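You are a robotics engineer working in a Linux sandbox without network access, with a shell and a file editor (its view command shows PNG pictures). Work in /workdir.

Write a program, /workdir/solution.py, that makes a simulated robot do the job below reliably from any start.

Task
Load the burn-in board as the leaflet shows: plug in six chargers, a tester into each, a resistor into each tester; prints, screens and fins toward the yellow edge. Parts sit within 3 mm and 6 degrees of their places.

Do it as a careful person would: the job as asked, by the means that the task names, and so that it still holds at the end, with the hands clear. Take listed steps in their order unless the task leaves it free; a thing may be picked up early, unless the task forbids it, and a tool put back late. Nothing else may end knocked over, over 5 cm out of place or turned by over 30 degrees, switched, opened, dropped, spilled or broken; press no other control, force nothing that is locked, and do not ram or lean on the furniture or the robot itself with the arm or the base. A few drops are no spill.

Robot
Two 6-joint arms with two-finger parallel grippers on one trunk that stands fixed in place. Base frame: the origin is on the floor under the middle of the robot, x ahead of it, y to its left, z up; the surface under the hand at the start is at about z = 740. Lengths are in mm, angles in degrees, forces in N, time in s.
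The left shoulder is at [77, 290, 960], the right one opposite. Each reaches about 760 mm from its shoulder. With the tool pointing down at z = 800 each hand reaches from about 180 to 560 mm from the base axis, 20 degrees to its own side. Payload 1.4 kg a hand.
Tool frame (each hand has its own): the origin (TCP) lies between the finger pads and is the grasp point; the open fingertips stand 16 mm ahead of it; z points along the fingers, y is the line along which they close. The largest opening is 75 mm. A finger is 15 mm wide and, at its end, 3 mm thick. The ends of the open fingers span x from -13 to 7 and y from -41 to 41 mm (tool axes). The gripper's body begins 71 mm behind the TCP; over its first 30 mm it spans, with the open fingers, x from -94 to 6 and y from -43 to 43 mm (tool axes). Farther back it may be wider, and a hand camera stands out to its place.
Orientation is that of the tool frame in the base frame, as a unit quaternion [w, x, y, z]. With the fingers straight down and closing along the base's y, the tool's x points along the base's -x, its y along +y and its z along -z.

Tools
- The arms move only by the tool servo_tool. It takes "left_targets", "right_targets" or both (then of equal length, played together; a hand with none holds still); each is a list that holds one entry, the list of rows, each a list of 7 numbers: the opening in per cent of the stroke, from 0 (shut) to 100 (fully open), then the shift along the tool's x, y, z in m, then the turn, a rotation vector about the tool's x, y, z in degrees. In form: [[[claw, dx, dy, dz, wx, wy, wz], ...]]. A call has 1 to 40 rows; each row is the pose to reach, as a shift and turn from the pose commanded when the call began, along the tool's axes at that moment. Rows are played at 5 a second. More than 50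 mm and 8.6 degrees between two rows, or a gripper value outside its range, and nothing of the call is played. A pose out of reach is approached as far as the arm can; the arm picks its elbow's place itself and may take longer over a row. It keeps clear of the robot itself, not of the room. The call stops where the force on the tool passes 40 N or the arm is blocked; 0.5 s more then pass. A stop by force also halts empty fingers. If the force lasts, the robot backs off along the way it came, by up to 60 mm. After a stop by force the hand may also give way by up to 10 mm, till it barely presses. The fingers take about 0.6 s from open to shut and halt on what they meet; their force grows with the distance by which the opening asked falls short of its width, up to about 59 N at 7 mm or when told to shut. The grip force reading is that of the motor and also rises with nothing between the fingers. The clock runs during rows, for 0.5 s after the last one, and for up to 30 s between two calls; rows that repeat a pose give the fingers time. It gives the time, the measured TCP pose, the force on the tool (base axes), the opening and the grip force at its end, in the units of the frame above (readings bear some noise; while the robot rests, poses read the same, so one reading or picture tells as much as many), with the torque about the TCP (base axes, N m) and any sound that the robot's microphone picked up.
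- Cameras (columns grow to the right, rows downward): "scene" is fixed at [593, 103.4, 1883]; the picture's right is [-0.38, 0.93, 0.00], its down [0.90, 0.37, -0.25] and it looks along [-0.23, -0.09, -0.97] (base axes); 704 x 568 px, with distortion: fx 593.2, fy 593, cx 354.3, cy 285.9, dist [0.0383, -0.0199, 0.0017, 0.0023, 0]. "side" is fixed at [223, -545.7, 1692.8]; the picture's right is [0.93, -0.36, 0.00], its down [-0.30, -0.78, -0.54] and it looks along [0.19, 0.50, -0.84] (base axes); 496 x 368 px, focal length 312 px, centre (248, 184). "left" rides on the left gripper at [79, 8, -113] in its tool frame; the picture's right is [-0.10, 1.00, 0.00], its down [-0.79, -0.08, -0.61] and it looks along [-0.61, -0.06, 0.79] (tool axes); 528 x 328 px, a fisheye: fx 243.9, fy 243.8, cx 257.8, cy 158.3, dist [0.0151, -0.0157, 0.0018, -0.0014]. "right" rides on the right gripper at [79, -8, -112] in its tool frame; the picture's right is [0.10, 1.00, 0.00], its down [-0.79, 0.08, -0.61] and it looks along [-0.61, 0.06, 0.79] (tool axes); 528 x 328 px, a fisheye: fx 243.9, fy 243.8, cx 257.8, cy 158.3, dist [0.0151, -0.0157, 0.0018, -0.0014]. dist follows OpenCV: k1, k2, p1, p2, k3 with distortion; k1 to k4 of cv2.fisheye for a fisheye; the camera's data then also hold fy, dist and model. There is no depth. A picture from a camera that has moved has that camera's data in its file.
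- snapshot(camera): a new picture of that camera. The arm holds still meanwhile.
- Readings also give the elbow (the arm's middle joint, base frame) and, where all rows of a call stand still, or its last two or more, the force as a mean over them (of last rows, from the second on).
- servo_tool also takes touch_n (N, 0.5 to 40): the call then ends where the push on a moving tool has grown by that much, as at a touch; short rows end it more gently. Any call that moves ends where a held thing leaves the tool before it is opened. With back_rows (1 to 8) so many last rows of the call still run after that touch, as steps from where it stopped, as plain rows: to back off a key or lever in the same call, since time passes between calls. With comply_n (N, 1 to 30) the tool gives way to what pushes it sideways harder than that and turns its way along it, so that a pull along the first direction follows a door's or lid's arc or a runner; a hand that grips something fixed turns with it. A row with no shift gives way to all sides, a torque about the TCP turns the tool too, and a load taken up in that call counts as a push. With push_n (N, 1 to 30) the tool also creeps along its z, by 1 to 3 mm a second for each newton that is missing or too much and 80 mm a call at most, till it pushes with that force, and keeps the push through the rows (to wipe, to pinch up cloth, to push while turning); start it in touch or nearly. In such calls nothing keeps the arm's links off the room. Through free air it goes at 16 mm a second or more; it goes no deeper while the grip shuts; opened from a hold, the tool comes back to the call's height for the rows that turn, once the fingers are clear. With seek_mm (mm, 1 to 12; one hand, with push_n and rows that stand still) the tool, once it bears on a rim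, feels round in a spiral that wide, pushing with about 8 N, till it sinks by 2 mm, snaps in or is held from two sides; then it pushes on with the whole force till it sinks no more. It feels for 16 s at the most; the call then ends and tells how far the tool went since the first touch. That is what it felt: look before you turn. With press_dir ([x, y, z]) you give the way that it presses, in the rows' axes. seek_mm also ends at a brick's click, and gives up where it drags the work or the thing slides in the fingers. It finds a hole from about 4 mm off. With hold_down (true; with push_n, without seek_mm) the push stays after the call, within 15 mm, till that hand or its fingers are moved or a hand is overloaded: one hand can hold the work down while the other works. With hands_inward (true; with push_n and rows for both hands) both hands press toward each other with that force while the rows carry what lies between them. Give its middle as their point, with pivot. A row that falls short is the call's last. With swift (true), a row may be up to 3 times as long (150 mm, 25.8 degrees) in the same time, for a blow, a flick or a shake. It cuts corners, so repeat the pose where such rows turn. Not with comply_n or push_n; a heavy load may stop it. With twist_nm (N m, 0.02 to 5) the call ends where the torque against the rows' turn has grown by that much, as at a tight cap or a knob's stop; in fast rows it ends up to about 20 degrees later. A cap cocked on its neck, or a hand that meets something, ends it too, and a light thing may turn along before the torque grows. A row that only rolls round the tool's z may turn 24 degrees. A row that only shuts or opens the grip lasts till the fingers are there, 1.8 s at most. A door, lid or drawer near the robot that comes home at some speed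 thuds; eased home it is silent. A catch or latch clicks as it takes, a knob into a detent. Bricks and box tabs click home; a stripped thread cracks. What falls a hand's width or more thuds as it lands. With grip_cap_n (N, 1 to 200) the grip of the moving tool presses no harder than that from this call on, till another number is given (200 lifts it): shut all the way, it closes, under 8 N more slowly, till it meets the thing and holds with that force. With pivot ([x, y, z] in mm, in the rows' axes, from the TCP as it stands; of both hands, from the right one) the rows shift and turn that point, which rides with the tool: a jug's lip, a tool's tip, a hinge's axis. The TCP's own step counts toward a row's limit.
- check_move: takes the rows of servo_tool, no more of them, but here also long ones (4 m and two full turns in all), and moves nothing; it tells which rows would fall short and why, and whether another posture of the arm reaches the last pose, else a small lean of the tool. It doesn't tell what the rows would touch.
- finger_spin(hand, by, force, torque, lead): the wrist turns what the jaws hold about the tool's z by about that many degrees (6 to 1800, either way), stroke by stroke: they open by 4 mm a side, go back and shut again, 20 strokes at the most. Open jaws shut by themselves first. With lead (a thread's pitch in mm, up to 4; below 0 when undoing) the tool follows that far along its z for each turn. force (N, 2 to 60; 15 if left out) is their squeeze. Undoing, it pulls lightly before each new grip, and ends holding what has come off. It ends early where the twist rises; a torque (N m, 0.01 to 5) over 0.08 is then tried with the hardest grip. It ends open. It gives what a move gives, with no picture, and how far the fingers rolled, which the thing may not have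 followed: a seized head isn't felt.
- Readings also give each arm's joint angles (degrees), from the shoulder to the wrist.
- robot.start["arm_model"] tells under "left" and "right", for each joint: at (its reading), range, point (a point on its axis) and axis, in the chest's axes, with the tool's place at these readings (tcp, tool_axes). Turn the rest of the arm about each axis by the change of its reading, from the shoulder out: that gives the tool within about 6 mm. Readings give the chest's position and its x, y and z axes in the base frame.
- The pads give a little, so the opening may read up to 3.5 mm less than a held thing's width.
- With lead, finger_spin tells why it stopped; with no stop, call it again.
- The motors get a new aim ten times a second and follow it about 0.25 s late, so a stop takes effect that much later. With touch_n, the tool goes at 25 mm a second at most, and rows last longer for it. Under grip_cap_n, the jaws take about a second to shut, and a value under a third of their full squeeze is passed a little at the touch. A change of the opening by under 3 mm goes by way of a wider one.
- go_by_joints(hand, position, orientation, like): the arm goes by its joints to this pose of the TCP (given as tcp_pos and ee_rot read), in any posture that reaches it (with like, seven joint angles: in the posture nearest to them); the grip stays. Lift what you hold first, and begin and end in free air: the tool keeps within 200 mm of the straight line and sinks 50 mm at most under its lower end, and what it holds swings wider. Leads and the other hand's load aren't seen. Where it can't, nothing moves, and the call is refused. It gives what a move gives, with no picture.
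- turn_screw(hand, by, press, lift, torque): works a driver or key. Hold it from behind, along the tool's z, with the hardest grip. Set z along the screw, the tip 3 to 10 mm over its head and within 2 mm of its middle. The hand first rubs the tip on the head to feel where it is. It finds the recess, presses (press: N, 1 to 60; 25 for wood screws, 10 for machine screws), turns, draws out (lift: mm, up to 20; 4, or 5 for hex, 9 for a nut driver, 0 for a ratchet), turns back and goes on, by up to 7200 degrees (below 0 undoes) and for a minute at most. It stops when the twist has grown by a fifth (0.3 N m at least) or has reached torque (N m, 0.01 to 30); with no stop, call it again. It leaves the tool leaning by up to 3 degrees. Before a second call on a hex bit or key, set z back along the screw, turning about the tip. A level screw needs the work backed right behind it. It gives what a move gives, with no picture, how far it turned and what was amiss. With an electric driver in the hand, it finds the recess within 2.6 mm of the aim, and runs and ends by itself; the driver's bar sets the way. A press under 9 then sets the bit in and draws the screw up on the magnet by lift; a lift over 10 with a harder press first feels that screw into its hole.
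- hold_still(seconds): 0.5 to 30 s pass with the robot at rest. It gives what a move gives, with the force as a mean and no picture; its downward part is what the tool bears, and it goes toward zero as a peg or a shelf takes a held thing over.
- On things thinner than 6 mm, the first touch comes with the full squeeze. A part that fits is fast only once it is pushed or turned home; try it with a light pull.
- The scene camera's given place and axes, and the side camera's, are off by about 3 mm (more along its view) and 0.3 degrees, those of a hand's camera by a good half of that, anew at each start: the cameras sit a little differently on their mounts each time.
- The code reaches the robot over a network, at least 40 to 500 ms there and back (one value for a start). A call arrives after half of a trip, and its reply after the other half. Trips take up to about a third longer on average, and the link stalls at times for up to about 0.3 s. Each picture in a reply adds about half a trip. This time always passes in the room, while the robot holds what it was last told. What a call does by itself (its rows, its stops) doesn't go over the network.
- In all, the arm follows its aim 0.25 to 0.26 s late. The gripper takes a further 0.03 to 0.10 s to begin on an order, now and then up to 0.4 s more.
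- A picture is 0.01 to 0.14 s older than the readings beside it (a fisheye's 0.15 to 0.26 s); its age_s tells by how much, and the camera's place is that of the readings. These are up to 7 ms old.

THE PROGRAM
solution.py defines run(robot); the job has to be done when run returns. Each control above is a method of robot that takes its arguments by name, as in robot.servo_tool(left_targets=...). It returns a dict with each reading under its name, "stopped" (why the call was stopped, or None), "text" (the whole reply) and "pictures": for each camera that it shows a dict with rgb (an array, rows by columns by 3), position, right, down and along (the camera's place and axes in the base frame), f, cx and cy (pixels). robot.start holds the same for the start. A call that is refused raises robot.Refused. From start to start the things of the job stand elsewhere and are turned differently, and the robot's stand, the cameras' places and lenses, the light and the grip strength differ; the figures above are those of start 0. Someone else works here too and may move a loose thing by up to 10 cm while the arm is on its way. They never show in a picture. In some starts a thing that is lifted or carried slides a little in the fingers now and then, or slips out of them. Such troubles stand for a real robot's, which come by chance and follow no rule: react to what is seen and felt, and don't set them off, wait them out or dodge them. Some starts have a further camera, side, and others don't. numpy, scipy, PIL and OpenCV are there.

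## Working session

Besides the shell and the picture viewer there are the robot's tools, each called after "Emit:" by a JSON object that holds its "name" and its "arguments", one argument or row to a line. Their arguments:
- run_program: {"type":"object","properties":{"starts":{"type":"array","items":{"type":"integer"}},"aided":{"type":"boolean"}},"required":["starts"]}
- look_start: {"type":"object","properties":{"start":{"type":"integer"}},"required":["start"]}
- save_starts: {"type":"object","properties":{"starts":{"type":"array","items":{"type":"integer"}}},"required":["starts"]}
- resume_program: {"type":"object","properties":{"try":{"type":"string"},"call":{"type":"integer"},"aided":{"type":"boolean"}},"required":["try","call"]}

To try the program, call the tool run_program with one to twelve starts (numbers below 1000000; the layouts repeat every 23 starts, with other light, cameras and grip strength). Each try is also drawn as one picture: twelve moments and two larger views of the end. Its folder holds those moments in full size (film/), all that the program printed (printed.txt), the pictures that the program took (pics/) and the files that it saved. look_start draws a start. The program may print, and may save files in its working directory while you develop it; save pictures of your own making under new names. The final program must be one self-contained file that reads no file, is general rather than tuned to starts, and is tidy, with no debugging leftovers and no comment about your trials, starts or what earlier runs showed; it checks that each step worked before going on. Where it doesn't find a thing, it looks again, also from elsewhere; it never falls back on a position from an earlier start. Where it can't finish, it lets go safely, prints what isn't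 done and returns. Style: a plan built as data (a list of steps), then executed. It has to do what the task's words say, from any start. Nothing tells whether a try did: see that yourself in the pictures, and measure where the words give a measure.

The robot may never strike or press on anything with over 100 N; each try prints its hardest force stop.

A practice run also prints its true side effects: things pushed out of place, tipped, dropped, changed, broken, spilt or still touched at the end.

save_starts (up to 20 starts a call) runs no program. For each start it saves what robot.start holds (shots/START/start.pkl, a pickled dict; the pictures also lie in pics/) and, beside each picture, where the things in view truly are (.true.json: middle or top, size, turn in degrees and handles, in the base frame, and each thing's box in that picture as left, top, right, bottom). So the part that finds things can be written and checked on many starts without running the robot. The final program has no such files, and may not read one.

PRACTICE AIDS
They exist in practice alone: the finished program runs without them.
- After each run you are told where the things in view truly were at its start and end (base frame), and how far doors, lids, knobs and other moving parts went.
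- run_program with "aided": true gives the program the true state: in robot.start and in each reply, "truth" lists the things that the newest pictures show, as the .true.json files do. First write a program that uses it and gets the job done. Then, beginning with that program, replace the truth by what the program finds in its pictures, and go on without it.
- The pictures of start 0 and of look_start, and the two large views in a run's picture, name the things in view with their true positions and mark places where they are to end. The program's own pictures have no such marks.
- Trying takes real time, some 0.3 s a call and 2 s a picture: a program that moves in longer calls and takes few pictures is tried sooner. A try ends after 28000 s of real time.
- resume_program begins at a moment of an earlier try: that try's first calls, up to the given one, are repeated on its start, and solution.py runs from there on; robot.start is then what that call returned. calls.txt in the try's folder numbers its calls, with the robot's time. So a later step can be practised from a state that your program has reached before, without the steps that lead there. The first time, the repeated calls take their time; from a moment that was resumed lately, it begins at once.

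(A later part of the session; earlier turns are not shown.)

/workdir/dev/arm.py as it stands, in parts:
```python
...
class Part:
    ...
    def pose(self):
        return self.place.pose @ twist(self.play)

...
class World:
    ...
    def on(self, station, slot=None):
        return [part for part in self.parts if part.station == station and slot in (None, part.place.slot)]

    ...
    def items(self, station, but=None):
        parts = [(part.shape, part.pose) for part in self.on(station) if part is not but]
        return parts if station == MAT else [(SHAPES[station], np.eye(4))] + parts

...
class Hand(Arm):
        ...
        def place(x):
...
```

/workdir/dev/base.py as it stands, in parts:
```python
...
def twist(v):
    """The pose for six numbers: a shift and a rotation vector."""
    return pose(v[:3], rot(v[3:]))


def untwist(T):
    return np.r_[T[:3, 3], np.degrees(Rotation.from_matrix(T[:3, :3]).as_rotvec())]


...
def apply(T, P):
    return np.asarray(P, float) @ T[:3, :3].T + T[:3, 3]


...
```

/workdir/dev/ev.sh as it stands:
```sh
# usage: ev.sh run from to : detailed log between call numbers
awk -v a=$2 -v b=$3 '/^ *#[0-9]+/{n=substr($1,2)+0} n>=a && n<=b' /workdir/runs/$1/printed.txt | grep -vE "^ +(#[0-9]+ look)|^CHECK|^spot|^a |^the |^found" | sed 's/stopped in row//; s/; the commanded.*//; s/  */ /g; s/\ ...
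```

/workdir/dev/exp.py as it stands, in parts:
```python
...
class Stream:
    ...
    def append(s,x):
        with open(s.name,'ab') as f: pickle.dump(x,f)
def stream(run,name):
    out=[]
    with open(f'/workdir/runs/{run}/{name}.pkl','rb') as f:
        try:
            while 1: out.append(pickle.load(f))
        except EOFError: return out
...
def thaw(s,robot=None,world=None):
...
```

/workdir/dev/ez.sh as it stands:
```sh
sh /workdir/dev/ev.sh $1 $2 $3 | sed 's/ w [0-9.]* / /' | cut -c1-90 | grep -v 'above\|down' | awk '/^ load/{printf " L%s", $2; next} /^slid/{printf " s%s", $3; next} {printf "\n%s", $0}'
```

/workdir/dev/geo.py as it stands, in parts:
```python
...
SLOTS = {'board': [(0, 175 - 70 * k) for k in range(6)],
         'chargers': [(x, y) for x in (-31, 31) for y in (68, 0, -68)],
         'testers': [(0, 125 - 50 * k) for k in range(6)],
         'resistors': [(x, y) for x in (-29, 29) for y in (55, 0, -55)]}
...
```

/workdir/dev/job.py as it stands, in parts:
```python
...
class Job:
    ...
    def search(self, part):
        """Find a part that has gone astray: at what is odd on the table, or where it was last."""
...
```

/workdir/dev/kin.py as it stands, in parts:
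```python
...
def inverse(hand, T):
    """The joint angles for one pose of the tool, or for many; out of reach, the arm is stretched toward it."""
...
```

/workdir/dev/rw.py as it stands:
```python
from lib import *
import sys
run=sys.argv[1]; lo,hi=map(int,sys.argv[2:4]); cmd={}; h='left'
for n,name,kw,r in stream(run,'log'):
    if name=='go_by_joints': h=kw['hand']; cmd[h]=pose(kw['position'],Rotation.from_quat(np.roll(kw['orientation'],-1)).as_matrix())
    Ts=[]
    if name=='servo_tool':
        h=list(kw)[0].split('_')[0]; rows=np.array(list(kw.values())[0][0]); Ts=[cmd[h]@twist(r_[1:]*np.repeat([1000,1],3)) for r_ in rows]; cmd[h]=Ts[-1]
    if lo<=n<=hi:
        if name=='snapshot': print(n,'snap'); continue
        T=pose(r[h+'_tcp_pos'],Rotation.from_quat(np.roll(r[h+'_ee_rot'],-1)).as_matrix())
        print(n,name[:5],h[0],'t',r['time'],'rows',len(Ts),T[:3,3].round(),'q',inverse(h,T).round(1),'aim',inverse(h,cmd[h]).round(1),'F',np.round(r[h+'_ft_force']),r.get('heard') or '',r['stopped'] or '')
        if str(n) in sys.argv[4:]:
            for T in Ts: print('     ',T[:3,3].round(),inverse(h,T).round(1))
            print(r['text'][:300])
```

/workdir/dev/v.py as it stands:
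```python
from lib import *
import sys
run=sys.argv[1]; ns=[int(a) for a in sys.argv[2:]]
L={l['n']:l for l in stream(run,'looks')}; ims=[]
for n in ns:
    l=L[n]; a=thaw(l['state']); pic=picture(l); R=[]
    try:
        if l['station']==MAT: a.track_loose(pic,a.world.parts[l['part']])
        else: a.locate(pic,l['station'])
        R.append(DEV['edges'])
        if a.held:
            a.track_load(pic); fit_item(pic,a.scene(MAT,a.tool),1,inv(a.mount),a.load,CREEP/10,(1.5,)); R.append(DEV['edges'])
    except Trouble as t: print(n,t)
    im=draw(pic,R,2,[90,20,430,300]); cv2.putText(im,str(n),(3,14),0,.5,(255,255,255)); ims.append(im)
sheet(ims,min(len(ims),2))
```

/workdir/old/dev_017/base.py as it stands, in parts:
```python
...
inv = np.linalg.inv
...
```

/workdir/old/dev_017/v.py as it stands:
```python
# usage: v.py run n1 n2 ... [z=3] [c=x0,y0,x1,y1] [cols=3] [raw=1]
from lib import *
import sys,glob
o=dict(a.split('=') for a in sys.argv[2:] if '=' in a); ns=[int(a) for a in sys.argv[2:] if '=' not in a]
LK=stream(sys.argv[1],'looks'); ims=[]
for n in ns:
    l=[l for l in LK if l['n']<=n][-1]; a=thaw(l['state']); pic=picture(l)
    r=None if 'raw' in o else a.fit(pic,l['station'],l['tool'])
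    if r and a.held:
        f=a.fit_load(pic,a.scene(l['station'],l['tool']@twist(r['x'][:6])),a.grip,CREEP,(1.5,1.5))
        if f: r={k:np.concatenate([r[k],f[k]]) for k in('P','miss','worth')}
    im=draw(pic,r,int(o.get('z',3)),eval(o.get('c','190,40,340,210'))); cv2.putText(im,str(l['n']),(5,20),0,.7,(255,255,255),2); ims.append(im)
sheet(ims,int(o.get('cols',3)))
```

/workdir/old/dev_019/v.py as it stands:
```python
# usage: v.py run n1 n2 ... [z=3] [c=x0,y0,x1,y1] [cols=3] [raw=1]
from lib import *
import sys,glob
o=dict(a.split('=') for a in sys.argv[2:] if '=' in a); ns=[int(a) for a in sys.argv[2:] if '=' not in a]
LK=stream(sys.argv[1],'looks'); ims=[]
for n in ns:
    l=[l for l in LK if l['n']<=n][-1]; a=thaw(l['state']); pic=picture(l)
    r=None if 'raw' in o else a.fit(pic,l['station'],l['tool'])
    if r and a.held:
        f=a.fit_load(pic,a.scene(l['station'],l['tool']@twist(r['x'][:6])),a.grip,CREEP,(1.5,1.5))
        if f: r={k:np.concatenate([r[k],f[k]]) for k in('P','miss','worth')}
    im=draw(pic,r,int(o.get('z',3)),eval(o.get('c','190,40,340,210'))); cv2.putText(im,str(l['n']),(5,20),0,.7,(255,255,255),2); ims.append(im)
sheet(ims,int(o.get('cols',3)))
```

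```bash
cd /workdir; grep -E "^ *#(89[0-9]|9[0-9][0-9]) " runs/034_start218/printed.txt | cut -c1-120 | grep look | head -40; cat dev/lib.py
```

```text
  #891 look r board w 0 share 0.92/1433 [ 0.1 -0.1 -0.1 -0.  -0.  -0. ] [1.  1.  1.  0.9 1.  0.  0.9 0.  1.  0.9 1.  1. 
  #893 look r board w 0 share 0.91/1437 [ 0.  -0.   0.1  0.  -0.   0. ] [1.  1.  1.  0.9 1.  0.  0.9 0.  1.  0.9 1.  1. 
  #898 look r board w 0 share 0.92/1432 [ 0.1 -0.1 -0.1 -0.1 -0.  -0. ] [1.  1.  1.  0.9 1.  0.  0.9 0.  1.  0.9 1.  1. 
  #900 look r board w 0 share 0.91/1420 [-0.3 -0.4 -0.2  0.1 -0.1  0.1] [1.  1.  1.  0.9 1.  0.  0.9 0.  1.  0.9 1.  1. 
  #905 look r board w 0 share 0.92/1442 [ 0.   0.2  0.2 -0.   0.2 -0.1] [1.  1.  1.  0.9 1.  0.  0.9 0.  1.  0.9 1.  1. 
  #917 look r board w 0 share 0.91/1422 [-0.3  0.3 -0.2 -0.1  0.1  0. ] [1.  1.  1.  0.9 1.  0.  0.9 0.  1.  0.9 1.  1. 
  #922 look r board w 0 share 0.92/1422 [-0.1 -0.1  0.   0.   0.   0. ] [1.  1.  1.  0.9 1.  0.  0.9 0.  1.  0.9 1.  1. 
  #926 look r board w 0 share 0.92/1415 [ 0.1 -0.1 -0.3  0.  -0.   0. ] [1.  1.  1.  0.9 1.  0.  0.9 0.  1.  0.9 1.  1. 
  #931 look r board w 0 share 0.92/1424 [ 0.   0.1  0.3  0.  -0.   0. ] [1.  1.  1.  0.9 1.  0.  0.9 0.  1.  0.9 1.  1. 
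  #933 look r board w 0 share 0.91/1405 [-0.5 -0.2 -0.7  0.1 -0.2  0. ] [1.  1.  1.  0.9 1.  0.  0.9 0.  1.  0.8 1.  1. 
  #946 look r board w 0 share 0.91/1409 [ 0.1  0.3  0.3 -0.   0.2 -0. ] [1.  1.  1.  0.9 1.  0.  0.9 0.  1.  0.9 1.  1. 
  #948 look r board w 0 share 0.91/1418 [-0.2 -0.2  0.   0.   0.1 -0. ] [1.  1.  1.  0.9 1.  0.  0.9 0.  1.  0.9 1.  1. 
  #950 look r board w 0 share 0.92/1423 [-0.2  0.2  0.1 -0.1  0.1 -0. ] [1.  1.  1.  0.9 1.  0.  0.9 0.  1.  0.9 1.  1. 
  #952 look r board w 0 share 0.91/1401 [-0.2 -0.6 -0.1  0.1 -0.1  0.1] [1.  1.  1.  0.9 1.  0.  0.9 0.  1.  0.9 1.  1. 
  #957 look r board w 0 share 0.91/1416 [ 0.3  0.4 -0.1 -0.1  0.1 -0. ] [1.  1.  1.  0.9 1.  0.  0.9 0.  1.  0.9 1.  1. 
  #960 look r board w 0 share 0.92/1418 [-0.2  0.2  0.1 -0.   0.  -0.1] [1.  1.  1.  0.9 1.  0.  0.9 0.  1.  0.9 1.  1. 
  #967 look r board w 0 share 0.92/1417 [-0.1 -0.5 -0.   0.1  0.   0.1] [1.  1.  1.  0.9 1.  0.  0.9 0.  1.  0.9 1.  1. 
  #974 look r board w 0 share 0.92/1420 [ 0.4  0.6  0.2 -0.   0.  -0. ] [1.  1.  1.  1.  1.  0.  0.9 0.  1.  0.9 1.  1. 
  #980 look r board w 0 share 0.91/1427 [-0.  -0.2 -0.3  0.  -0.   0. ] [1.  0.9 1.  1.  1.  0.  0.9 0.  1.  0.9 1.  1. 
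  #982 look r board w 0 share 0.91/1414 [-0.6 -0.2 -0.1  0.1 -0.  -0. ] [1.  0.9 1.  0.9 1.  0.  0.9 0.  1.  0.9 1.  1. 
  #988 look r board w 0 share 0.92/1413 [ 0.5  0.3 -0.3 -0.   0.  -0. ] [1.  1.  1.  0.9 1.  0.  0.9 0.  1.  0.9 1.  1. 
  #992 look r board w 0 share 0.91/1401 [ 0.1 -0.2 -0.1  0.  -0.2  0.1] [1.  0.9 1.  0.9 1.  0.  0.9 0.  1.  0.9 1.  1. 
  #997 look r board w 0 share 0.92/1404 [ 0.1  0.   0.  -0.1  0.1 -0. ] [1.  1.  1.  0.9 1.  0.  0.9 0.  1.  0.9 1.  1. 
  #999 look r board w 0 share 0.91/1398 [ 0.1 -0.5 -0.6  0.1  0.1 -0. ] [1.  0.9 1.  0.9 1.  0.  0.9 0.  1.  0.9 1.  1. 
import os
_d=os.path.dirname(__file__)
for _f in ['base.py','kin.py','vis.py','geo.py','arm.py','job.py','exp.py']: exec(compile(open(os.path.join(_d,_f)).read(),_f,'exec'))
def draw(pic,r,z=3,crop=None,flip=True):
    im=cv2.resize((255*(pic.rgb[...,::-1].clip(0,255)/255.)**.7).astype(np.uint8),None,fx=z,fy=z,interpolation=cv2.INTER_CUBIC)
    for P,miss,worth in r or ():
        for u,m,w in zip(pic.project(P),miss,worth):
            cv2.circle(im,tuple((16*((u+.5)*z-.5)).round().astype(int)),12+2*z,(0,255,0) if w>0 and abs(m)<.4 else (0,255,255) if w>0 and abs(m)<.8 else (0,0,255),-1,cv2.LINE_AA,4)
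    if crop is not None:
        c=np.array(crop,int)*z+600; im=cv2.copyMakeBorder(im,600,600,600,600,0)[c[1]:c[3],c[0]:c[2]]
    return im[::-1,::-1].copy() if flip else im.copy()
def sheet(ims,n,name='tmp/a.png'):
    ims=list(ims)
    while len(ims)%n: ims.append(ims[0]*0)
    cv2.imwrite(name,np.vstack([np.hstack(ims[i:i+n]) for i in range(0,len(ims),n)]))
```

```bash
cd /workdir/dev; python3 v.py 034_start218 917 922 926 931
```

```text
(no output)
```

View /workdir/tmp/a.png

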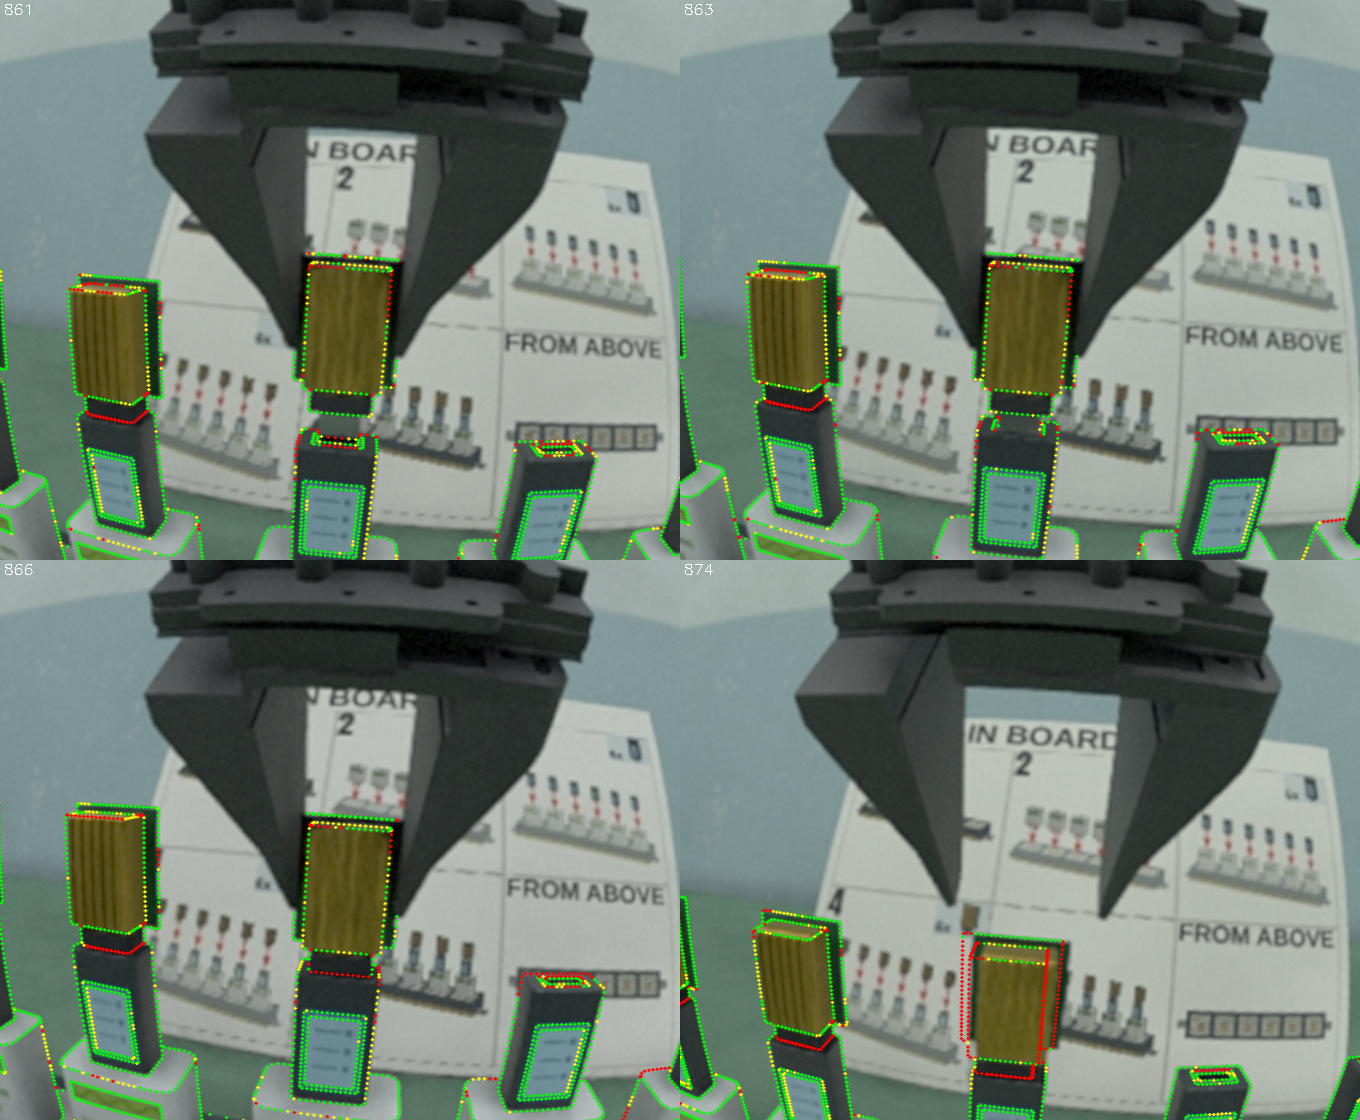

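```bash
cd /workdir; cat > dev/ar.py <<'E'
from lib import *
import sys
run=sys.argv[1]; lo,hi=map(int,sys.argv[2:4])
L={l['n']:l for l in stream(run,'looks') if lo<=l['n']<=hi}
G={n:(name,kw,r) for n,name,kw,r in stream(run,'log')}
for n,l in L.items():
    a=thaw(l['state']); h=a.hand; r=G[n-1][2]
    if h+'_tcp_pos' not in r or not a.held: continue
    T=pose(r[h+'_tcp_pos'],Rotation.from_quat(np.roll(r[h+'_ee_rot'],-1)).as_matrix())
    tip=apply(a.load,a.held.tip)
    rows=len(list(G[n-1][1].values())[0][0]) if G[n-1][0]=='servo_tool' else 0
    print(n,rows,'tip moved',(apply(a.reading,tip)-apply(T,tip)).round(1),'dq',(inverse(h,a.reading)-inverse(h,T)).round(2),'lead',(a.aim-a.motors).round(1),'brk',a.breakaway.ravel().round(1))
E
PYTHONPATH=$PYTHONPATH:dev python3 dev/ar.py 034_start218 890 1000;PYTHONPATH=$PYTHONPATH:dev python3 dev/ar.py 034_start217 800 900
```

```text
891 3 tip moved [-0.8 -0.4  0.6] dq [-0.03 -0.19  0.16  0.08  0.02  0.09] lead [-0.3 -0.   0.  -0.2  0.  -0. ] brk [2.  1.5 1.9 1.6]
893 3 tip moved [-0.8 -0.4  0.7] dq [-0.03 -0.18  0.11  0.14  0.03  0.1 ] lead [-0.3  0.  -0.2 -0.1 -0.   0. ] brk [2.  1.5 1.9 1.6]
898 3 tip moved [-0.5 -0.2  0.7] dq [-0.03 -0.05 -0.11  0.25  0.05  0.04] lead [-0.2  0.1  0.  -0.1 -0.1 -0.1] brk [2.  1.8 1.8 1.5]
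900 8 tip moved [-0.6 -0.1  0.8] dq [-0.03 -0.14  0.03  0.15  0.1   0.04] lead [-0.3  3.5  1.   1.6  0.1  0. ] brk [2.  1.8 1.8 1.5]
905 3 tip moved [-0.3 -0.1  0.8] dq [-0.02 -0.05 -0.11  0.21  0.02  0.09] lead [ 0.2  0.1 -0.  -0.1 -0.  -0. ] brk [1.8 1.8 1.8 1.6]
917 3 tip moved [-0.4 -0.2  0.7] dq [-0.03 -0.19  0.18 -0.04  0.06  0.01] lead [-0.2  0.3 -0.3  0.2 -0.1  0. ] brk [1.9 1.6 1.9 1.6]
922 3 tip moved [-0.6 -0.4  0.9] dq [-0.07 -0.22  0.16  0.03  0.13 -0.02] lead [-0.2  0.2 -0.1 -0.1 -0.1  0. ] brk [2.  1.5 1.9 1.5]
926 3 tip moved [-0.3 -0.6  0.5] dq [-0.06 -0.17  0.18 -0.05  0.06 -0.05] lead [-0.2  0.2 -0.1 -0.1 -0.1  0.1] brk [2.  1.5 1.9 1.5]
931 3 tip moved [-0.7 -0.4  0.8] dq [-0.05 -0.23  0.2   0.02  0.11 -0.07] lead [-0.3  0.2 -0.1 -0.2 -0.  -0. ] brk [2.  1.5 1.8 1.6]
933 8 tip moved [-0.6 -0.1  0.3] dq [-0.03 -0.14  0.15  0.01  0.08  0.02] lead [-0.3  3.4  0.9  2.2  0.1 -0. ] brk [2.  1.5 1.8 1.6]
946 3 tip moved [-0.4 -0.5  0.6] dq [-0.06 -0.16  0.13  0.04  0.07 -0.01] lead [ 0.3  0.1 -0.  -0.1  0.   0.1] brk [2.2 2.1 1.7 1.6]
948 3 tip moved [-0.7 -0.3  0.7] dq [-0.03 -0.21  0.18  0.04  0.06 -0.02] lead [ 0.2  0.  -0.  -0.2 -0.  -0. ] brk [2.2 2.1 1.7 1.6]
950 3 tip moved [-0.4 -0.3  0.3] dq [-0.04 -0.22  0.32 -0.16  0.08 -0.01] lead [ 0.3  0.  -0.1 -0.   0.  -0. ] brk [2.2 2.1 1.7 1.6]
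952 8 tip moved [-0.5 -0.   0.6] dq [-0.02 -0.06 -0.06  0.2   0.08  0.06] lead [0.2 3.4 1.1 1.6 0.1 0. ] brk [2.2 2.1 1.7 1.6]
957 3 tip moved [-0.7 -0.2  0.5] dq [-0.05 -0.25  0.31 -0.09  0.11  0.06] lead [-0.3  0.3 -0.3  0.1 -0.1 -0. ] brk [2.2 2.1 1.8 1.6]
960 3 tip moved [-0.7 -0.2  0.6] dq [-0.06 -0.14  0.06  0.14  0.15  0.04] lead [-0.2  0.2 -0.1 -0.2 -0.1 -0.1] brk [2.2 2.1 1.8 1.6]
967 3 tip moved [-0.8 -0.2  0.6] dq [ 0.01 -0.33  0.45 -0.19 -0.01  0.02] lead [-0.2  0.3 -0.3 -0.  -0.   0. ] brk [2.2 1.8 1.7 1.6]
974 3 tip moved [-0.5 -0.4  1. ] dq [-0.06 -0.29  0.3  -0.11  0.12 -0.08] lead [-0.2  0.2 -0.1 -0.1 -0.1 -0. ] brk [1.9 1.7 1.7 1.8]
980 3 tip moved [-0.6 -0.5  0.6] dq [-0.05 -0.18  0.16  0.04  0.04  0.03] lead [-0.2  0.1 -0.1 -0.   0.  -0. ] brk [1.8 1.8 2.  1.8]
982 8 tip moved [-0.6 -0.4  0.5] dq [-0.03 -0.24  0.3  -0.1   0.04  0.  ] lead [-0.3  3.4  1.1  1.6  0.2 -0. ] brk [1.8 1.8 2.  1.8]
988 3 tip moved [-0.2 -0.2  0.7] dq [-0.02 -0.18  0.17 -0.07  0.03 -0.01] lead [-0.2  0.2 -0.1  0.  -0.1 -0.1] brk [1.8 1.8 2.  1.8]
992 3 tip moved [-0.9 -0.3  0.6] dq [-0.03 -0.21  0.18  0.09  0.08  0.07] lead [-0.2  0.2 -0.2 -0.1 -0.  -0. ] brk [1.7 1.9 2.  1.8]
997 3 tip moved [-0.5 -0.1  0.8] dq [-0.02 -0.13  0.01  0.16  0.05  0.05] lead [-0.2  0.2 -0.1 -0.1 -0.2  0. ] brk [1.9 1.7 2.  1.7]
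999 8 tip moved [ 0.  -0.1  0.5] dq [-0.01 -0.21  0.32 -0.28 -0.05  0.1 ] lead [-0.2  3.4  1.   2.   0.1 -0. ] brk [1.9 1.7 2.  1.7]
800 8 tip moved [-0.9 -0.3  0.6] dq [ 0.04 -0.33  0.49 -0.2  -0.06 -0.  ] lead [-0.3  3.8  1.2  2.3  0.5  0. ] brk [1.5 2.  1.8 1.5]
807 3 tip moved [-0.9 -0.6  0.4] dq [-0.   -0.4   0.65 -0.32  0.04 -0.08] lead [-0.3  0.3 -0.4  0.  -0.1  0. ] brk [1.7 2.  2.  1.5]
812 3 tip moved [-1.2 -0.3  0.6] dq [ 0.03 -0.28  0.32  0.03  0.04 -0.07] lead [-0.3  0.3 -0.5  0.1  0.   0.1] brk [1.9 1.9 1.9 1.6]
815 3 tip moved [-0.8 -0.3  0.7] dq [ 0.03 -0.27  0.32 -0.06 -0.02 -0.03] lead [-0.3  0.3 -0.4  0.1  0.   0. ] brk [1.7 1.8 1.9 1.6]
818 3 tip moved [-0.6 -0.5  0.7] dq [-0.01 -0.3   0.41 -0.16  0.01 -0.01] lead [-0.3  0.2 -0.3  0.   0.   0. ] brk [1.7 1.8 1.8 1.6]
820 3 tip moved [-0.9 -0.3  0.4] dq [ 0.04 -0.21  0.25  0.03 -0.07  0.04] lead [-0.3 -0.  -0.1 -0.2  0.1 -0.1] brk [1.7 1.8 1.8 1.6]
822 8 tip moved [-1.  -0.4  0.3] dq [ 0.05 -0.26  0.41 -0.1  -0.12  0.07] lead [-0.3  4.   1.   2.2  0.5  0. ] brk [1.7 1.8 1.8 1.6]
830 3 tip moved [-0.5 -0.3  0.7] dq [ 0.03 -0.19  0.2  -0.02 -0.06 -0.07] lead [ 0.2  0.2 -0.2  0.1  0.   0. ] brk [2.2 1.8 1.8 1.8]
832 3 tip moved [-0.9 -0.3  0.8] dq [ 0.06 -0.18  0.1   0.18 -0.11  0.01] lead [ 0.2  0.1 -0.1 -0.2 -0.1 -0.1] brk [2.2 1.8 1.8 1.8]
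834 3 tip moved [-1.3 -0.5  0.6] dq [-0.   -0.42  0.57 -0.12  0.12  0.  ] lead [ 0.2  0.  -0.1 -0.3  0.1 -0. ] brk [2.2 1.8 1.8 1.8]
839 3 tip moved [-1.  -0.4  0.5] dq [-0.01 -0.28  0.36 -0.02  0.11  0.01] lead [ 0.2  0.3 -0.4  0.   0.   0.1] brk [2.1 1.9 1.8 1.6]
843 3 tip moved [-1.1 -0.4  0.4] dq [ 0.02 -0.29  0.41 -0.07  0.03 -0.03] lead [ 0.2  0.3 -0.5  0.3  0.1  0. ] brk [2.4 1.9 1.8 1.6]
845 8 tip moved [-1.2 -0.4  0.8] dq [ 0.02 -0.27  0.23  0.14  0.07 -0.08] lead [ 0.1  4.2  0.8  2.2  0.6 -0. ] brk [2.4 1.9 1.8 1.6]
853 3 tip moved [-0.9 -0.3  0.5] dq [ 0.05 -0.27  0.38 -0.09 -0.07  0.01] lead [ 0.2  0.3 -0.5  0.1 -0.1 -0. ] brk [2.2 1.9 2.  1.6]
856 3 tip moved [-0.8 -0.3  0.8] dq [ 0.02 -0.24  0.25  0.04 -0.02  0.02] lead [ 0.3  0.3 -0.3  0.1 -0.1  0. ] brk [2.1 2.  2.  1.6]
860 3 tip moved [-1.  -0.7  0.9] dq [ 0.   -0.31  0.32  0.06  0.01 -0.03] lead [ 0.2  0.3 -0.3 -0.   0.   0.1] brk [2.1 2.  2.1 1.6]
863 3 tip moved [-1.1 -0.2  0.6] dq [ 0.05 -0.38  0.57 -0.23  0.01 -0.09] lead [ 0.2  0.2 -0.2 -0.1  0.1 -0. ] brk [2.  2.  2.1 1.6]
867 3 tip moved [-0.9 -0.7  0.8] dq [ 0.   -0.3   0.34  0.02 -0.01 -0.01] lead [ 0.2  0.3 -0.4  0.   0.1  0.1] brk [2.  2.  2.1 2. ]
869 8 tip moved [-0.7 -0.6  0.6] dq [-0.02 -0.37  0.55 -0.26  0.1  -0.15] lead [ 0.2  3.9  1.1  2.4  0.6 -0. ] brk [2.  2.  2.1 2. ]
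875 3 tip moved [-1.  -0.5  0.4] dq [ 0.04 -0.32  0.5  -0.17 -0.11  0.  ] lead [-0.2  0.2 -0.4  0.1 -0.1 -0. ] brk [2.  2.  2.1 2. ]
881 3 tip moved [-0.8 -0.5  0.8] dq [ 0.   -0.31  0.37 -0.07  0.01 -0.03] lead [-0.3  0.4 -0.7  0.4 -0.   0.1] brk [2.  2.  1.9 1.7]
883 3 tip moved [-0.9 -0.5  0.5] dq [ 0.05 -0.36  0.58 -0.24 -0.15  0.02] lead [-0.3 -0.1 -0.1 -0.2  0.   0. ] brk [2.  2.  1.9 1.7]
886 3 tip moved [-0.8 -0.5  0.5] dq [-0.   -0.27  0.34 -0.04  0.03 -0.02] lead [-0.3  0.3 -0.4  0.1  0.2  0. ] brk [2.  2.  1.9 1.8]
898 3 tip moved [-1.  -0.7  0.6] dq [ 0.   -0.37  0.51 -0.13  0.03 -0.03] lead [ 0.3  0.3 -0.4  0.  -0.1  0.1] brk [2.5 2.  1.8 1.8]
900 8 tip moved [-0.6 -0.7  0.5] dq [-0.04 -0.32  0.47 -0.18  0.11 -0.1 ] lead [0.2 4.  1.  2.3 0.5 0. ] brk [2.5 2.  1.8 1.8]
```

```bash
cd /workdir; cat > dev/ar.py <<'E'
from lib import *
import sys
for run in sys.argv[1:]:
    L={l['n']:dict(l,pic=0) for l in stream(run,'looks')}
    G={n:(name,kw,r) for n,name,kw,r in stream(run,'log')}
    D={'left':[],'right':[]}; M={}
    for n,l in L.items():
        d=l['state']['d']; h=d['hand']; r=G[n-1][2]
        if h+'_tcp_pos' not in r: continue
        T=pose(r[h+'_tcp_pos'],Rotation.from_quat(np.roll(r[h+'_ee_rot'],-1)).as_matrix())
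        D[h].append(untwist(inv(T)@d['reading'])); M[h]=d['given_mount'][:3,3]
    for h in D: print(run[-3:],h[0],np.median(D[h],0).round(2),'sd',(1.48*np.median(abs(D[h]-np.median(D[h],0)),0)).round(2),M[h].round(1))
print(G[n][2])
E
PYTHONPATH=$PYTHONPATH:dev python3 dev/ar.py 034_start21{4,5,6,7,8,9} 034_start220
```

```text
214 l [ 0.05 -0.57 -0.44  0.07  0.08 -0.05] sd [0.17 0.19 0.16 0.06 0.04 0.05] [  79.2    7.6 -112.1]
214 r [ 0.04  0.07 -0.55  0.14 -0.03 -0.04] sd [0.18 0.28 0.23 0.06 0.06 0.05] [  79.9   -7.8 -112.3]
215 l [-0.47 -0.06 -0.29  0.05 -0.08 -0.01] sd [0.23 0.17 0.2  0.06 0.05 0.04] [  79.4    6.7 -112.5]
215 r [-0.26  0.12 -0.83  0.01  0.03  0.01] sd [0.21 0.17 0.21 0.05 0.05 0.05] [  80.7   -7.9 -112.2]
216 l [-0.2  -0.01 -0.17  0.04 -0.06 -0.01] sd [0.18 0.21 0.2  0.04 0.06 0.05] [  79.3    8.1 -112.7]
216 r [ 0.29 -0.11  0.53 -0.03 -0.07 -0.03] sd [0.2  0.19 0.16 0.05 0.05 0.05] [  78.4   -6.6 -112.4]
217 l [ 0.06  0.06  0.09  0.05 -0.   -0.05] sd [0.21 0.17 0.18 0.07 0.05 0.04] [  78.7    6.6 -112.5]
217 r [ 0.23 -0.32 -0.91 -0.02  0.02 -0.05] sd [0.18 0.2  0.23 0.05 0.05 0.05] [  80.1   -7.9 -112.2]
218 l [-0.24  0.01 -0.08 -0.06 -0.03  0.03] sd [0.19 0.19 0.15 0.05 0.05 0.05] [  79.1    7.1 -112.4]
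218 r [-0.01 -0.26 -0.93 -0.03  0.01  0.04] sd [0.18 0.26 0.18 0.06 0.06 0.06] [  79.9   -7.6 -111.9]
219 l [-0.15 -0.19 -0.3  -0.05 -0.02  0.03] sd [0.19 0.18 0.17 0.05 0.06 0.04] [  79.3    7.4 -112.5]
219 r [-0.04 -0.24 -0.5   0.03  0.02  0.03] sd [0.16 0.26 0.21 0.05 0.04 0.06] [  80.1   -7.3 -112.2]
220 l [-0.34 -0.04 -0.17 -0.08  0.01 -0.03] sd [0.17 0.17 0.21 0.04 0.05 0.05] [  79.4    8.8 -112.4]
220 r [ 0.53  0.15  0.53 -0.03  0.05  0.07] sd [0.24 0.22 0.16 0.06 0.05 0.05] [  78.    -7.2 -112.1]
{'stopped': None, 'text': 'taken', 'taken': ''}
```

```bash
cd /workdir; cat > dev/ls.py <<'E'
import sys,re,glob,numpy as np
np.set_printoptions(suppress=True,linewidth=200,precision=2)
R=[]
for run in sys.argv[1:]:
  for f in glob.glob(f'/workdir/runs/{run}_*/printed.txt'):
    kind=None;last=None
    for line in open(f):
        if line.startswith('STEP'): kind=line.split()[1]
        if line.startswith('route'):
            home='-> board' in line; hand=line.split()[2]; z=np.array(re.search(r'z \[(.*?)\]',line).group(1).split(),float); pitch=np.degrees(np.arcsin(z[0]))
        m=re.match(r'#(\d+) (hover|landed) \[(.*?)\]',line)
        if m:
            v=np.array(m.group(3).split(),float)
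            if m.group(2)=='hover': hov=v
            else: R.append([kind,home,hand,pitch,hov,v,1])
        if line.startswith('AGAIN'): R[-1][-1]=0
for kind in('charger','tester','resistor'):
    r=[x for x in R if x[0]==kind and x[1]]
    H=np.array([x[4] for x in r]);Lx=np.array([x[5] for x in r]);ok=np.array([x[6] for x in r]);P=np.array([x[3] for x in r])
    print(kind,len(r),'ok',ok.mean().round(2),'pitch',np.percentile(P,[10,50,90]),'failed shift',(Lx-H)[ok==0].mean(0),'in at',Lx[(ok==1)&(Lx[:,2]<-4)].mean(0),Lx[(ok==1)&(Lx[:,2]<-4)].std(0))
    for ax in(0,1):
        print('  ','xy'[ax],' '.join('%.1f:%d/%d'%(c,ok[abs(H[:,ax]-c)<=.151].sum(),(abs(H[:,ax]-c)<=.151).sum()) for c in np.arange(-1.5,1.6,.3)))
E
python3 dev/ls.py 034
```

```text
charger 99 ok 0.99 pitch [39.05 42.07 51.26] failed shift [-2.4  1.5 -4.1  0.4  0.9  0. ] in at [ 0.17  0.13 -6.75  0.18  0.68  0.14] [0.36 0.2  0.83 0.3  0.31 0.18]
   x -1.5:0/0 -1.2:0/0 -0.9:3/3 -0.6:12/12 -0.3:24/25 0.0:32/32 0.3:20/20 0.6:7/7 0.9:0/0 1.2:0/0 1.5:0/0
   y -1.5:0/0 -1.2:0/0 -0.9:0/0 -0.6:5/5 -0.3:33/33 0.0:27/28 0.3:25/25 0.6:8/8 0.9:0/0 1.2:0/0 1.5:0/0
tester 72 ok 1.0 pitch [30.   36.16 45.23] failed shift [nan nan nan nan nan nan] in at [nan nan nan nan nan nan] [nan nan nan nan nan nan]
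   x -1.5:0/0 -1.2:0/0 -0.9:1/1 -0.6:3/3 -0.3:18/18 0.0:27/27 0.3:15/15 0.6:8/8 0.9:0/0 1.2:0/0 1.5:0/0
   y -1.5:0/0 -1.2:0/0 -0.9:1/1 -0.6:6/6 -0.3:15/15 0.0:21/21 0.3:22/22 0.6:7/7 0.9:0/0 1.2:0/0 1.5:0/0
resistor 99 ok 0.74 pitch [36.16 42.07 51.26] failed shift [ -2.74  -1.83 -12.25  -0.53   1.2   -0.12] in at [-0.83 -0.53 -8.1  -0.27  1.17  0.  ] [0.62 0.66 1.84 0.68 0.21 0.16]
   x -1.5:1/2 -1.2:0/3 -0.9:0/2 -0.6:7/16 -0.3:21/28 0.0:15/16 0.3:18/18 0.6:10/10 0.9:0/0 1.2:0/0 1.5:0/0
   y -1.5:0/2 -1.2:0/0 -0.9:0/4 -0.6:7/8 -0.3:18/27 0.0:22/30 0.3:18/20 0.6:8/8 0.9:0/0 1.2:0/0 1.5:0/0/workdir/dev/ls.py:20: RuntimeWarning: Mean of empty slice.
  print(kind,len(r),'ok',ok.mean().round(2),'pitch',np.percentile(P,[10,50,90]),'failed shift',(Lx-H)[ok==0].mean(0),'in at',Lx[(ok==1)&(Lx[:,2]<-4)].mean(0),Lx[(ok==1)&(Lx[:,2]<-4)].std(0))
numpy/_core/_methods.py:136: RuntimeWarning: invalid value encountered in divide
  ret = um.true_divide(
numpy/_core/_methods.py:222: RuntimeWarning: Degrees of freedom <= 0 for slice
  ret = _var(a, axis=axis, dtype=dtype, out=out, ddof=ddof,
numpy/_core/_methods.py:180: RuntimeWarning: invalid value encountered in divide
  arrmean = um.true_divide(arrmean, div, out=arrmean,
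numpy/_core/_methods.py:211: RuntimeWarning: invalid value encountered in divide
  ret = um.true_divide(
```

```bash
cd /workdir; export PYTHONPATH=$PYTHONPATH:dev; python3 dev/rw.py 034_start215 861 874 | cut -c1-160; sh dev/ez.sh 034_start215 860 875;echo; python3 dev/rw.py 034_start218 1046 1057 | cut -c1-160; for f in runs/034*/printed.txt; do awk '/^STEP/{k=$2} /seated/{s=$0; sub(/ F .*/,"",s)} /^play/{if(k=="resistor"){t=$0; sub(/\].*/,"]",t); print s, t}}' $f | tr -s ' ' | python3 -c "
import sys,re,numpy as np
o=[]
for l in sys.stdin:
    a,b=[np.array(x.split(),float) for x in re.findall(r'\[(.*?)\]',l)]
    o.append('%.1f,%.1f>%.1f,%.1f'%(a[0]+26*np.radians(a[4]),a[1]-26*np.radians(a[3]),b[0]+17*np.radians(b[4]),b[1]-17*np.radians(b[3])))
print('$f'[14:17],'  '.join(o))"; done
```

```text
861 snap
862 servo r t 1232.9 rows 8 [598. -72. 900.] q [ 26.6  49.  -30.5  34.  -18.6  22.6] aim [ 26.3  52.3 -28.9  35.9 -18.1  22.6] F [-2. -1.  7.]  
863 snap
864 servo r t 1236.8 rows 12 [599. -72. 895.] q [ 26.5  49.  -29.4  32.5 -18.3  22.5] aim [ 26.3  48.8 -30.1  34.2 -18.4  22.6] F [-0.  0. -0.] snap 
865 servo r t 1237.7 rows 1 [599. -72. 895.] q [ 26.5  49.1 -29.5  32.6 -18.5  22.6] aim [ 26.2  49.  -29.4  32.5 -18.3  22.5] F [4. 3. 2.]  
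866 snap
867 servo r t 1239.7 rows 3 [598. -71. 895.] q [ 26.5  48.9 -29.1  32.3 -18.1  22.6] aim [ 26.3  48.9 -29.4  32.7 -17.2  22.7] F [1. 1. 0.]  
868 servo r t 1241.0 rows 3 [598. -71. 895.] q [ 26.5  48.8 -29.   32.2 -18.   22.6] aim [ 26.3  48.9 -29.1  32.3 -17.   22.6] F [6. 4. 2.]  
869 servo r t 1242.5 rows 4 [598. -72. 895.] q [ 26.5  48.9 -29.1  32.3 -18.1  22.6] aim [ 26.3  48.8 -29.   32.2 -18.   22.6] F [4. 2. 1.]  
870 servo r t 1244.3 rows 6 [598. -73. 926.] q [ 26.4  49.4 -37.6  41.3 -18.1  22.6] aim [ 26.1  49.5 -38.9  42.7 -17.9  22.5] F [-8. -4. -4.]  
871 servo r t 1245.5 rows 2 [597. -73. 927.] q [ 26.4  49.4 -37.7  41.6 -18.   22.6] aim [ 26.1  48.3 -38.9  42.7 -17.9  22.5] F [-5. -4. -4.]  
872 servo r t 1246.5 rows 2 [597. -73. 930.] q [ 26.5  49.3 -38.1  42.  -18.1  22.6] aim [ 26.1  47.2 -38.9  42.7 -17.9  22.5] F [-1. -0. -4.]  
873 servo r t 1247.7 rows 2 [597. -73. 933.] q [ 26.4  48.9 -38.1  42.  -17.9  22.5] aim [ 26.1  46.3 -38.9  42.7 -17.9  22.5] F [-0. -1. -6.]  
874 snap
 L0.80
#861 hover [-0.4 -0.3 1.7 -0.5 -0.2 -0.1]  L0.84
#863 landed [-0.7 -0.2 -2.6 -0.5 -0.3 0.2] 
#864 press 14 [0.7 -0.4 -10.3 -0.4 -0.3 0.2] snap L0.79
#866 seated [-0.6 -0.5 1 -0.5 -0.1 -0.2] 
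#874 TROUBLE the resistor has not stayed where it was put right [591 -63 940]
1046 snap
1047 servo r t 1429.6 rows 8 [ 593. -158.  911.] q [ 16.   43.6 -26.   38.8  -7.4  14.5] aim [ 15.7  47.1 -24.8  40.2  -7.4  14.4] F [-4. -0.  8.]  
1048 snap
1049 snap
1050 servo r t 1433.3 rows 11 [ 594. -158.  904.] q [ 16.1  43.7 -24.5  36.8  -7.5  14.4] aim [ 15.8  43.7 -25.5  38.8  -7.5  14.5] F [-8. -2. -4.] snap 
1051 servo r t 1434.2 rows 1 [ 594. -158.  904.] q [ 16.   43.8 -24.6  36.9  -7.5  14.3] aim [ 15.8  43.7 -24.5  36.8  -7.5  14.4] F [2. 2. 1.]  
1052 snap
1053 servo r t 1436.4 rows 3 [ 594. -157.  904.] q [ 16.1  43.7 -24.6  36.8  -7.3  14.4] aim [ 15.7  43.5 -24.4  36.9  -6.5  14.5] F [3. 0. 1.]  
1054 servo r t 1437.7 rows 3 [ 594. -157.  904.] q [ 16.   43.6 -24.4  36.6  -7.2  14.4] aim [ 15.8  43.8 -24.6  37.1  -6.7  14.4] F [-2. -0. -1.]  
1055 servo r t 1439.1 rows 4 [ 594. -157.  904.] q [ 16.   43.7 -24.5  36.7  -7.3  14.5] aim [ 15.7  43.6 -24.4  36.6  -7.2  14.4] F [-1. -0. -1.]  
1056 servo r t 1441.0 rows 6 [ 594. -158.  946.] q [ 16.   43.3 -33.3  45.9  -7.3  14.4] aim [ 15.6  44.8 -34.6  47.3  -7.1  14.2] F [-13.  -3.  -4.]  
1057 snap
214 -0.0,-0.6>-0.3,-0.7  1.7,-0.2>0.6,0.2  -0.3,-0.5>-0.5,-0.5  -0.1,0.1>0.1,0.3  0.2,-0.1>0.1,-0.6  0.3,0.1>-0.3,-0.2  -0.1,-0.3>0.3,-0.7  0.4,-0.2>1.0,-0.3
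215 -0.1,-0.6>-0.3,-0.6  1.8,0.1>1.9,0.5  -0.1,-0.5>-0.3,-0.7  0.3,-0.3>0.1,-0.2  1.2,0.3>-1.4,0.1  -1.0,-0.1>-0.2,0.5  0.4,-0.6>-0.2,-0.7
216 -0.5,-0.3>-0.2,-0.4  1.2,0.0>-0.2,0.2  -0.4,0.1>-0.3,-0.1  -0.1,-0.0>0.7,0.2  -1.9,-0.4>-0.5,-1.2  0.4,0.9>1.8,0.8  0.4,-0.3>-0.8,-0.8  1.1,-0.3>0.1,-0.4
217 -0.5,-0.5>-0.5,-0.5  1.7,0.1>0.6,0.5  -0.3,-0.3>-0.4,-0.4  0.6,-0.4>4.3,-0.6  0.8,-0.2>-1.5,-0.5  0.2,0.1>-2.0,-0.4  0.4,-0.2>-0.6,-0.1  0.0,-0.7>-0.4,-0.9
218 -0.2,-0.3>-0.3,-0.5  1.4,0.2>1.2,0.5  -0.0,-0.5>-0.4,-0.6  0.3,0.1>0.0,0.3  -0.3,-0.2>-0.4,-0.4  0.2,-0.0>0.7,-0.5  -0.4,-0.4>-1.4,-0.7  0.3,0.0>-0.9,-0.3
219 -0.2,-0.3>-0.3,-0.6  0.7,-0.1>1.2,0.2  0.2,-0.2>-0.4,-0.4  -0.6,0.2>-0.2,0.1  1.1,-0.1>0.5,-0.5  0.8,0.1>-0.8,-0.4  0.2,-0.5>-0.0,-0.5  1.2,0.3>1.0,-0.2  0.7,0.1>2.4,-0.2
220 -0.3,-0.2>-0.4,-0.4  2.0,-0.1>0.5,0.3  -0.3,-0.1>-0.5,-0.4  -0.0,0.3>-0.5,0.0  0.0,-0.5>0.4,-0.4  0.4,-0.2>0.2,-0.9  0.8,0.5>-0.0,0.3  1.2,0.4>0.8,0.7
221 -0.8,-0.3>-0.4,-0.4  1.9,-0.3>0.8,0.3  0.2,-0.5>-0.0,-0.6  -0.7,0.2>2.3,-0.3  0.4,-0.4>-2.1,-0.2  0.9,-0.1>-0.3,-0.4  1.4,-0.1>1.3,-0.2  1.1,0.2>0.5,0.5
222 -0.4,-0.6>-0.4,-0.5  -3.4,1.4>-1.0,2.5  -0.3,-0.7>-0.3,-0.7  1.2,0.3>1.0,0.7  0.4,-0.4>-0.0,-0.5  1.1,-0.2>0.6,-0.3  0.1,-0.2>0.1,-0.6  0.7,0.3>0.5,0.3
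223 -0.0,-0.5>-0.4,-0.4  0.3,-0.1>-0.3,0.3  -0.2,-0.5>-0.5,-0.2  -0.3,-0.0>1.1,-0.3  1.0,-0.3>0.0,-0.4  0.0,-0.1>-0.4,-0.6  0.6,-0.2>-0.3,-0.6  -0.1,-0.2>-0.4,-0.5  1.0,-0.0>1.7,-0.2
224 -0.5,-0.4>-0.4,-0.5  0.4,0.1>-0.3,0.5  -0.3,-0.5>-0.4,-0.5  -0.1,0.1>1.0,0.4  -0.2,0.1>-1.1,-0.5  0.6,0.1>0.1,-0.6  0.8,0.1>0.8,0.5  -0.0,-0.2>0.6,-0.7
227 -0.8,-0.4>-0.5,-0.6  0.2,0.0>0.0,0.3  0.4,-0.6>0.0,-0.7  -0.3,0.3>0.1,0.1  -0.4,-0.3>-0.3,-0.6  0.8,0.4>1.9,0.5  0.5,-0.3>0.1,-1.2  -0.6,-0.3>-0.6,-0.5  -0.5,-0.4>-0.1,-0.1
```

```bash
cd /workdir; export PYTHONPATH=$PYTHONPATH:dev; cat > dev/le.py <<'E'
from lib import *
import sys,re,glob
def mid(T): return apply(T,17*Z)[:2]
for f in sorted(glob.glob(f'/workdir/runs/{sys.argv[1]}*/printed.txt')):
    run=f.split('/')[-2]; L={l['n']:dict(l,pic=0) for l in stream(run,'looks')}; ns=sorted(L)
    G={n:(name,kw,r) for n,name,kw,r in stream(run,'log')}; o=[]
    for n in map(int,re.findall(r'#(\d+) seated',open(f).read())):
        l=L[n]; a=thaw(l['state']); h=a.hand
        if a.held.kind!='resistor' or l['station']!='board': continue
        tool=l['tool']@twist(l['x'][:6]); m=mid(tool@a.load); slot=int(round((175-m[1])/70)); c=np.array(SLOTS['board'][slot])
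        def parts(l):
            b=thaw(l['state']); return {p.kind:p.place.pose@twist(x) for p,x in zip(b.world.on('board'),l['x'][6:].reshape(-1,6)) if p.place.slot==slot}
        k=n+1
        while list(G[k][1].values())[0][0][0][0]==0: k+=1
        d=np.zeros(2)
        if k>n+1:
            rd=lambda r:pose(r[h+'_tcp_pos'],Rotation.from_quat(np.roll(r[h+'_ee_rot'],-1)).as_matrix())
            d=mid(rd(G[k-1][2])@a.load)-mid(rd(G[n-1][2])@a.load)
        i=ns.index(n); before=parts(L[ns[i-2]]); after=parts(L[ns[i+1]])
        top=lambda T:apply(T,62*Z)[:2]-c
        o.append('%s%.1f,%.1f|%.1f,%.1f%s>%.1f,%.1f'%(h[0],*top(before['tester']),*(m-c),'(%+.1f,%+.1f)'%tuple(d) if k>n+1 else '',*(mid(after['resistor'])-c)))
    print(run[-3:],' '.join(o))
E
python3 dev/le.py 034
```

```text
214 l0.1,0.2|0.8,0.2>0.6,0.2 l0.2,-0.0|-0.0,0.1>0.1,0.3 r-0.2,-0.8|1.7,-0.5(-0.1,+0.2)>0.1,-0.6 r0.1,-0.3|0.4,-0.3>-0.3,-0.2 r0.6,-0.8|0.6,-1.1>0.3,-0.7 r0.1,-0.3|2.2,-0.7(-0.3,+0.0)>1.0,-0.3Traceback (most recent call last):
  File "/workdir/dev/le.py", line 21, in <module>
    o.append('%s%.1f,%.1f|%.1f,%.1f%s>%.1f,%.1f'%(h[0],*top(before['tester']),*(m-c),'(%+.1f,%+.1f)'%tuple(d) if k>n+1 else '',*(mid(after['resistor'])-c)))
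                                                                                                                                     ~~~~~^^^^^^^^^^^^
KeyError: 'resistor'
```

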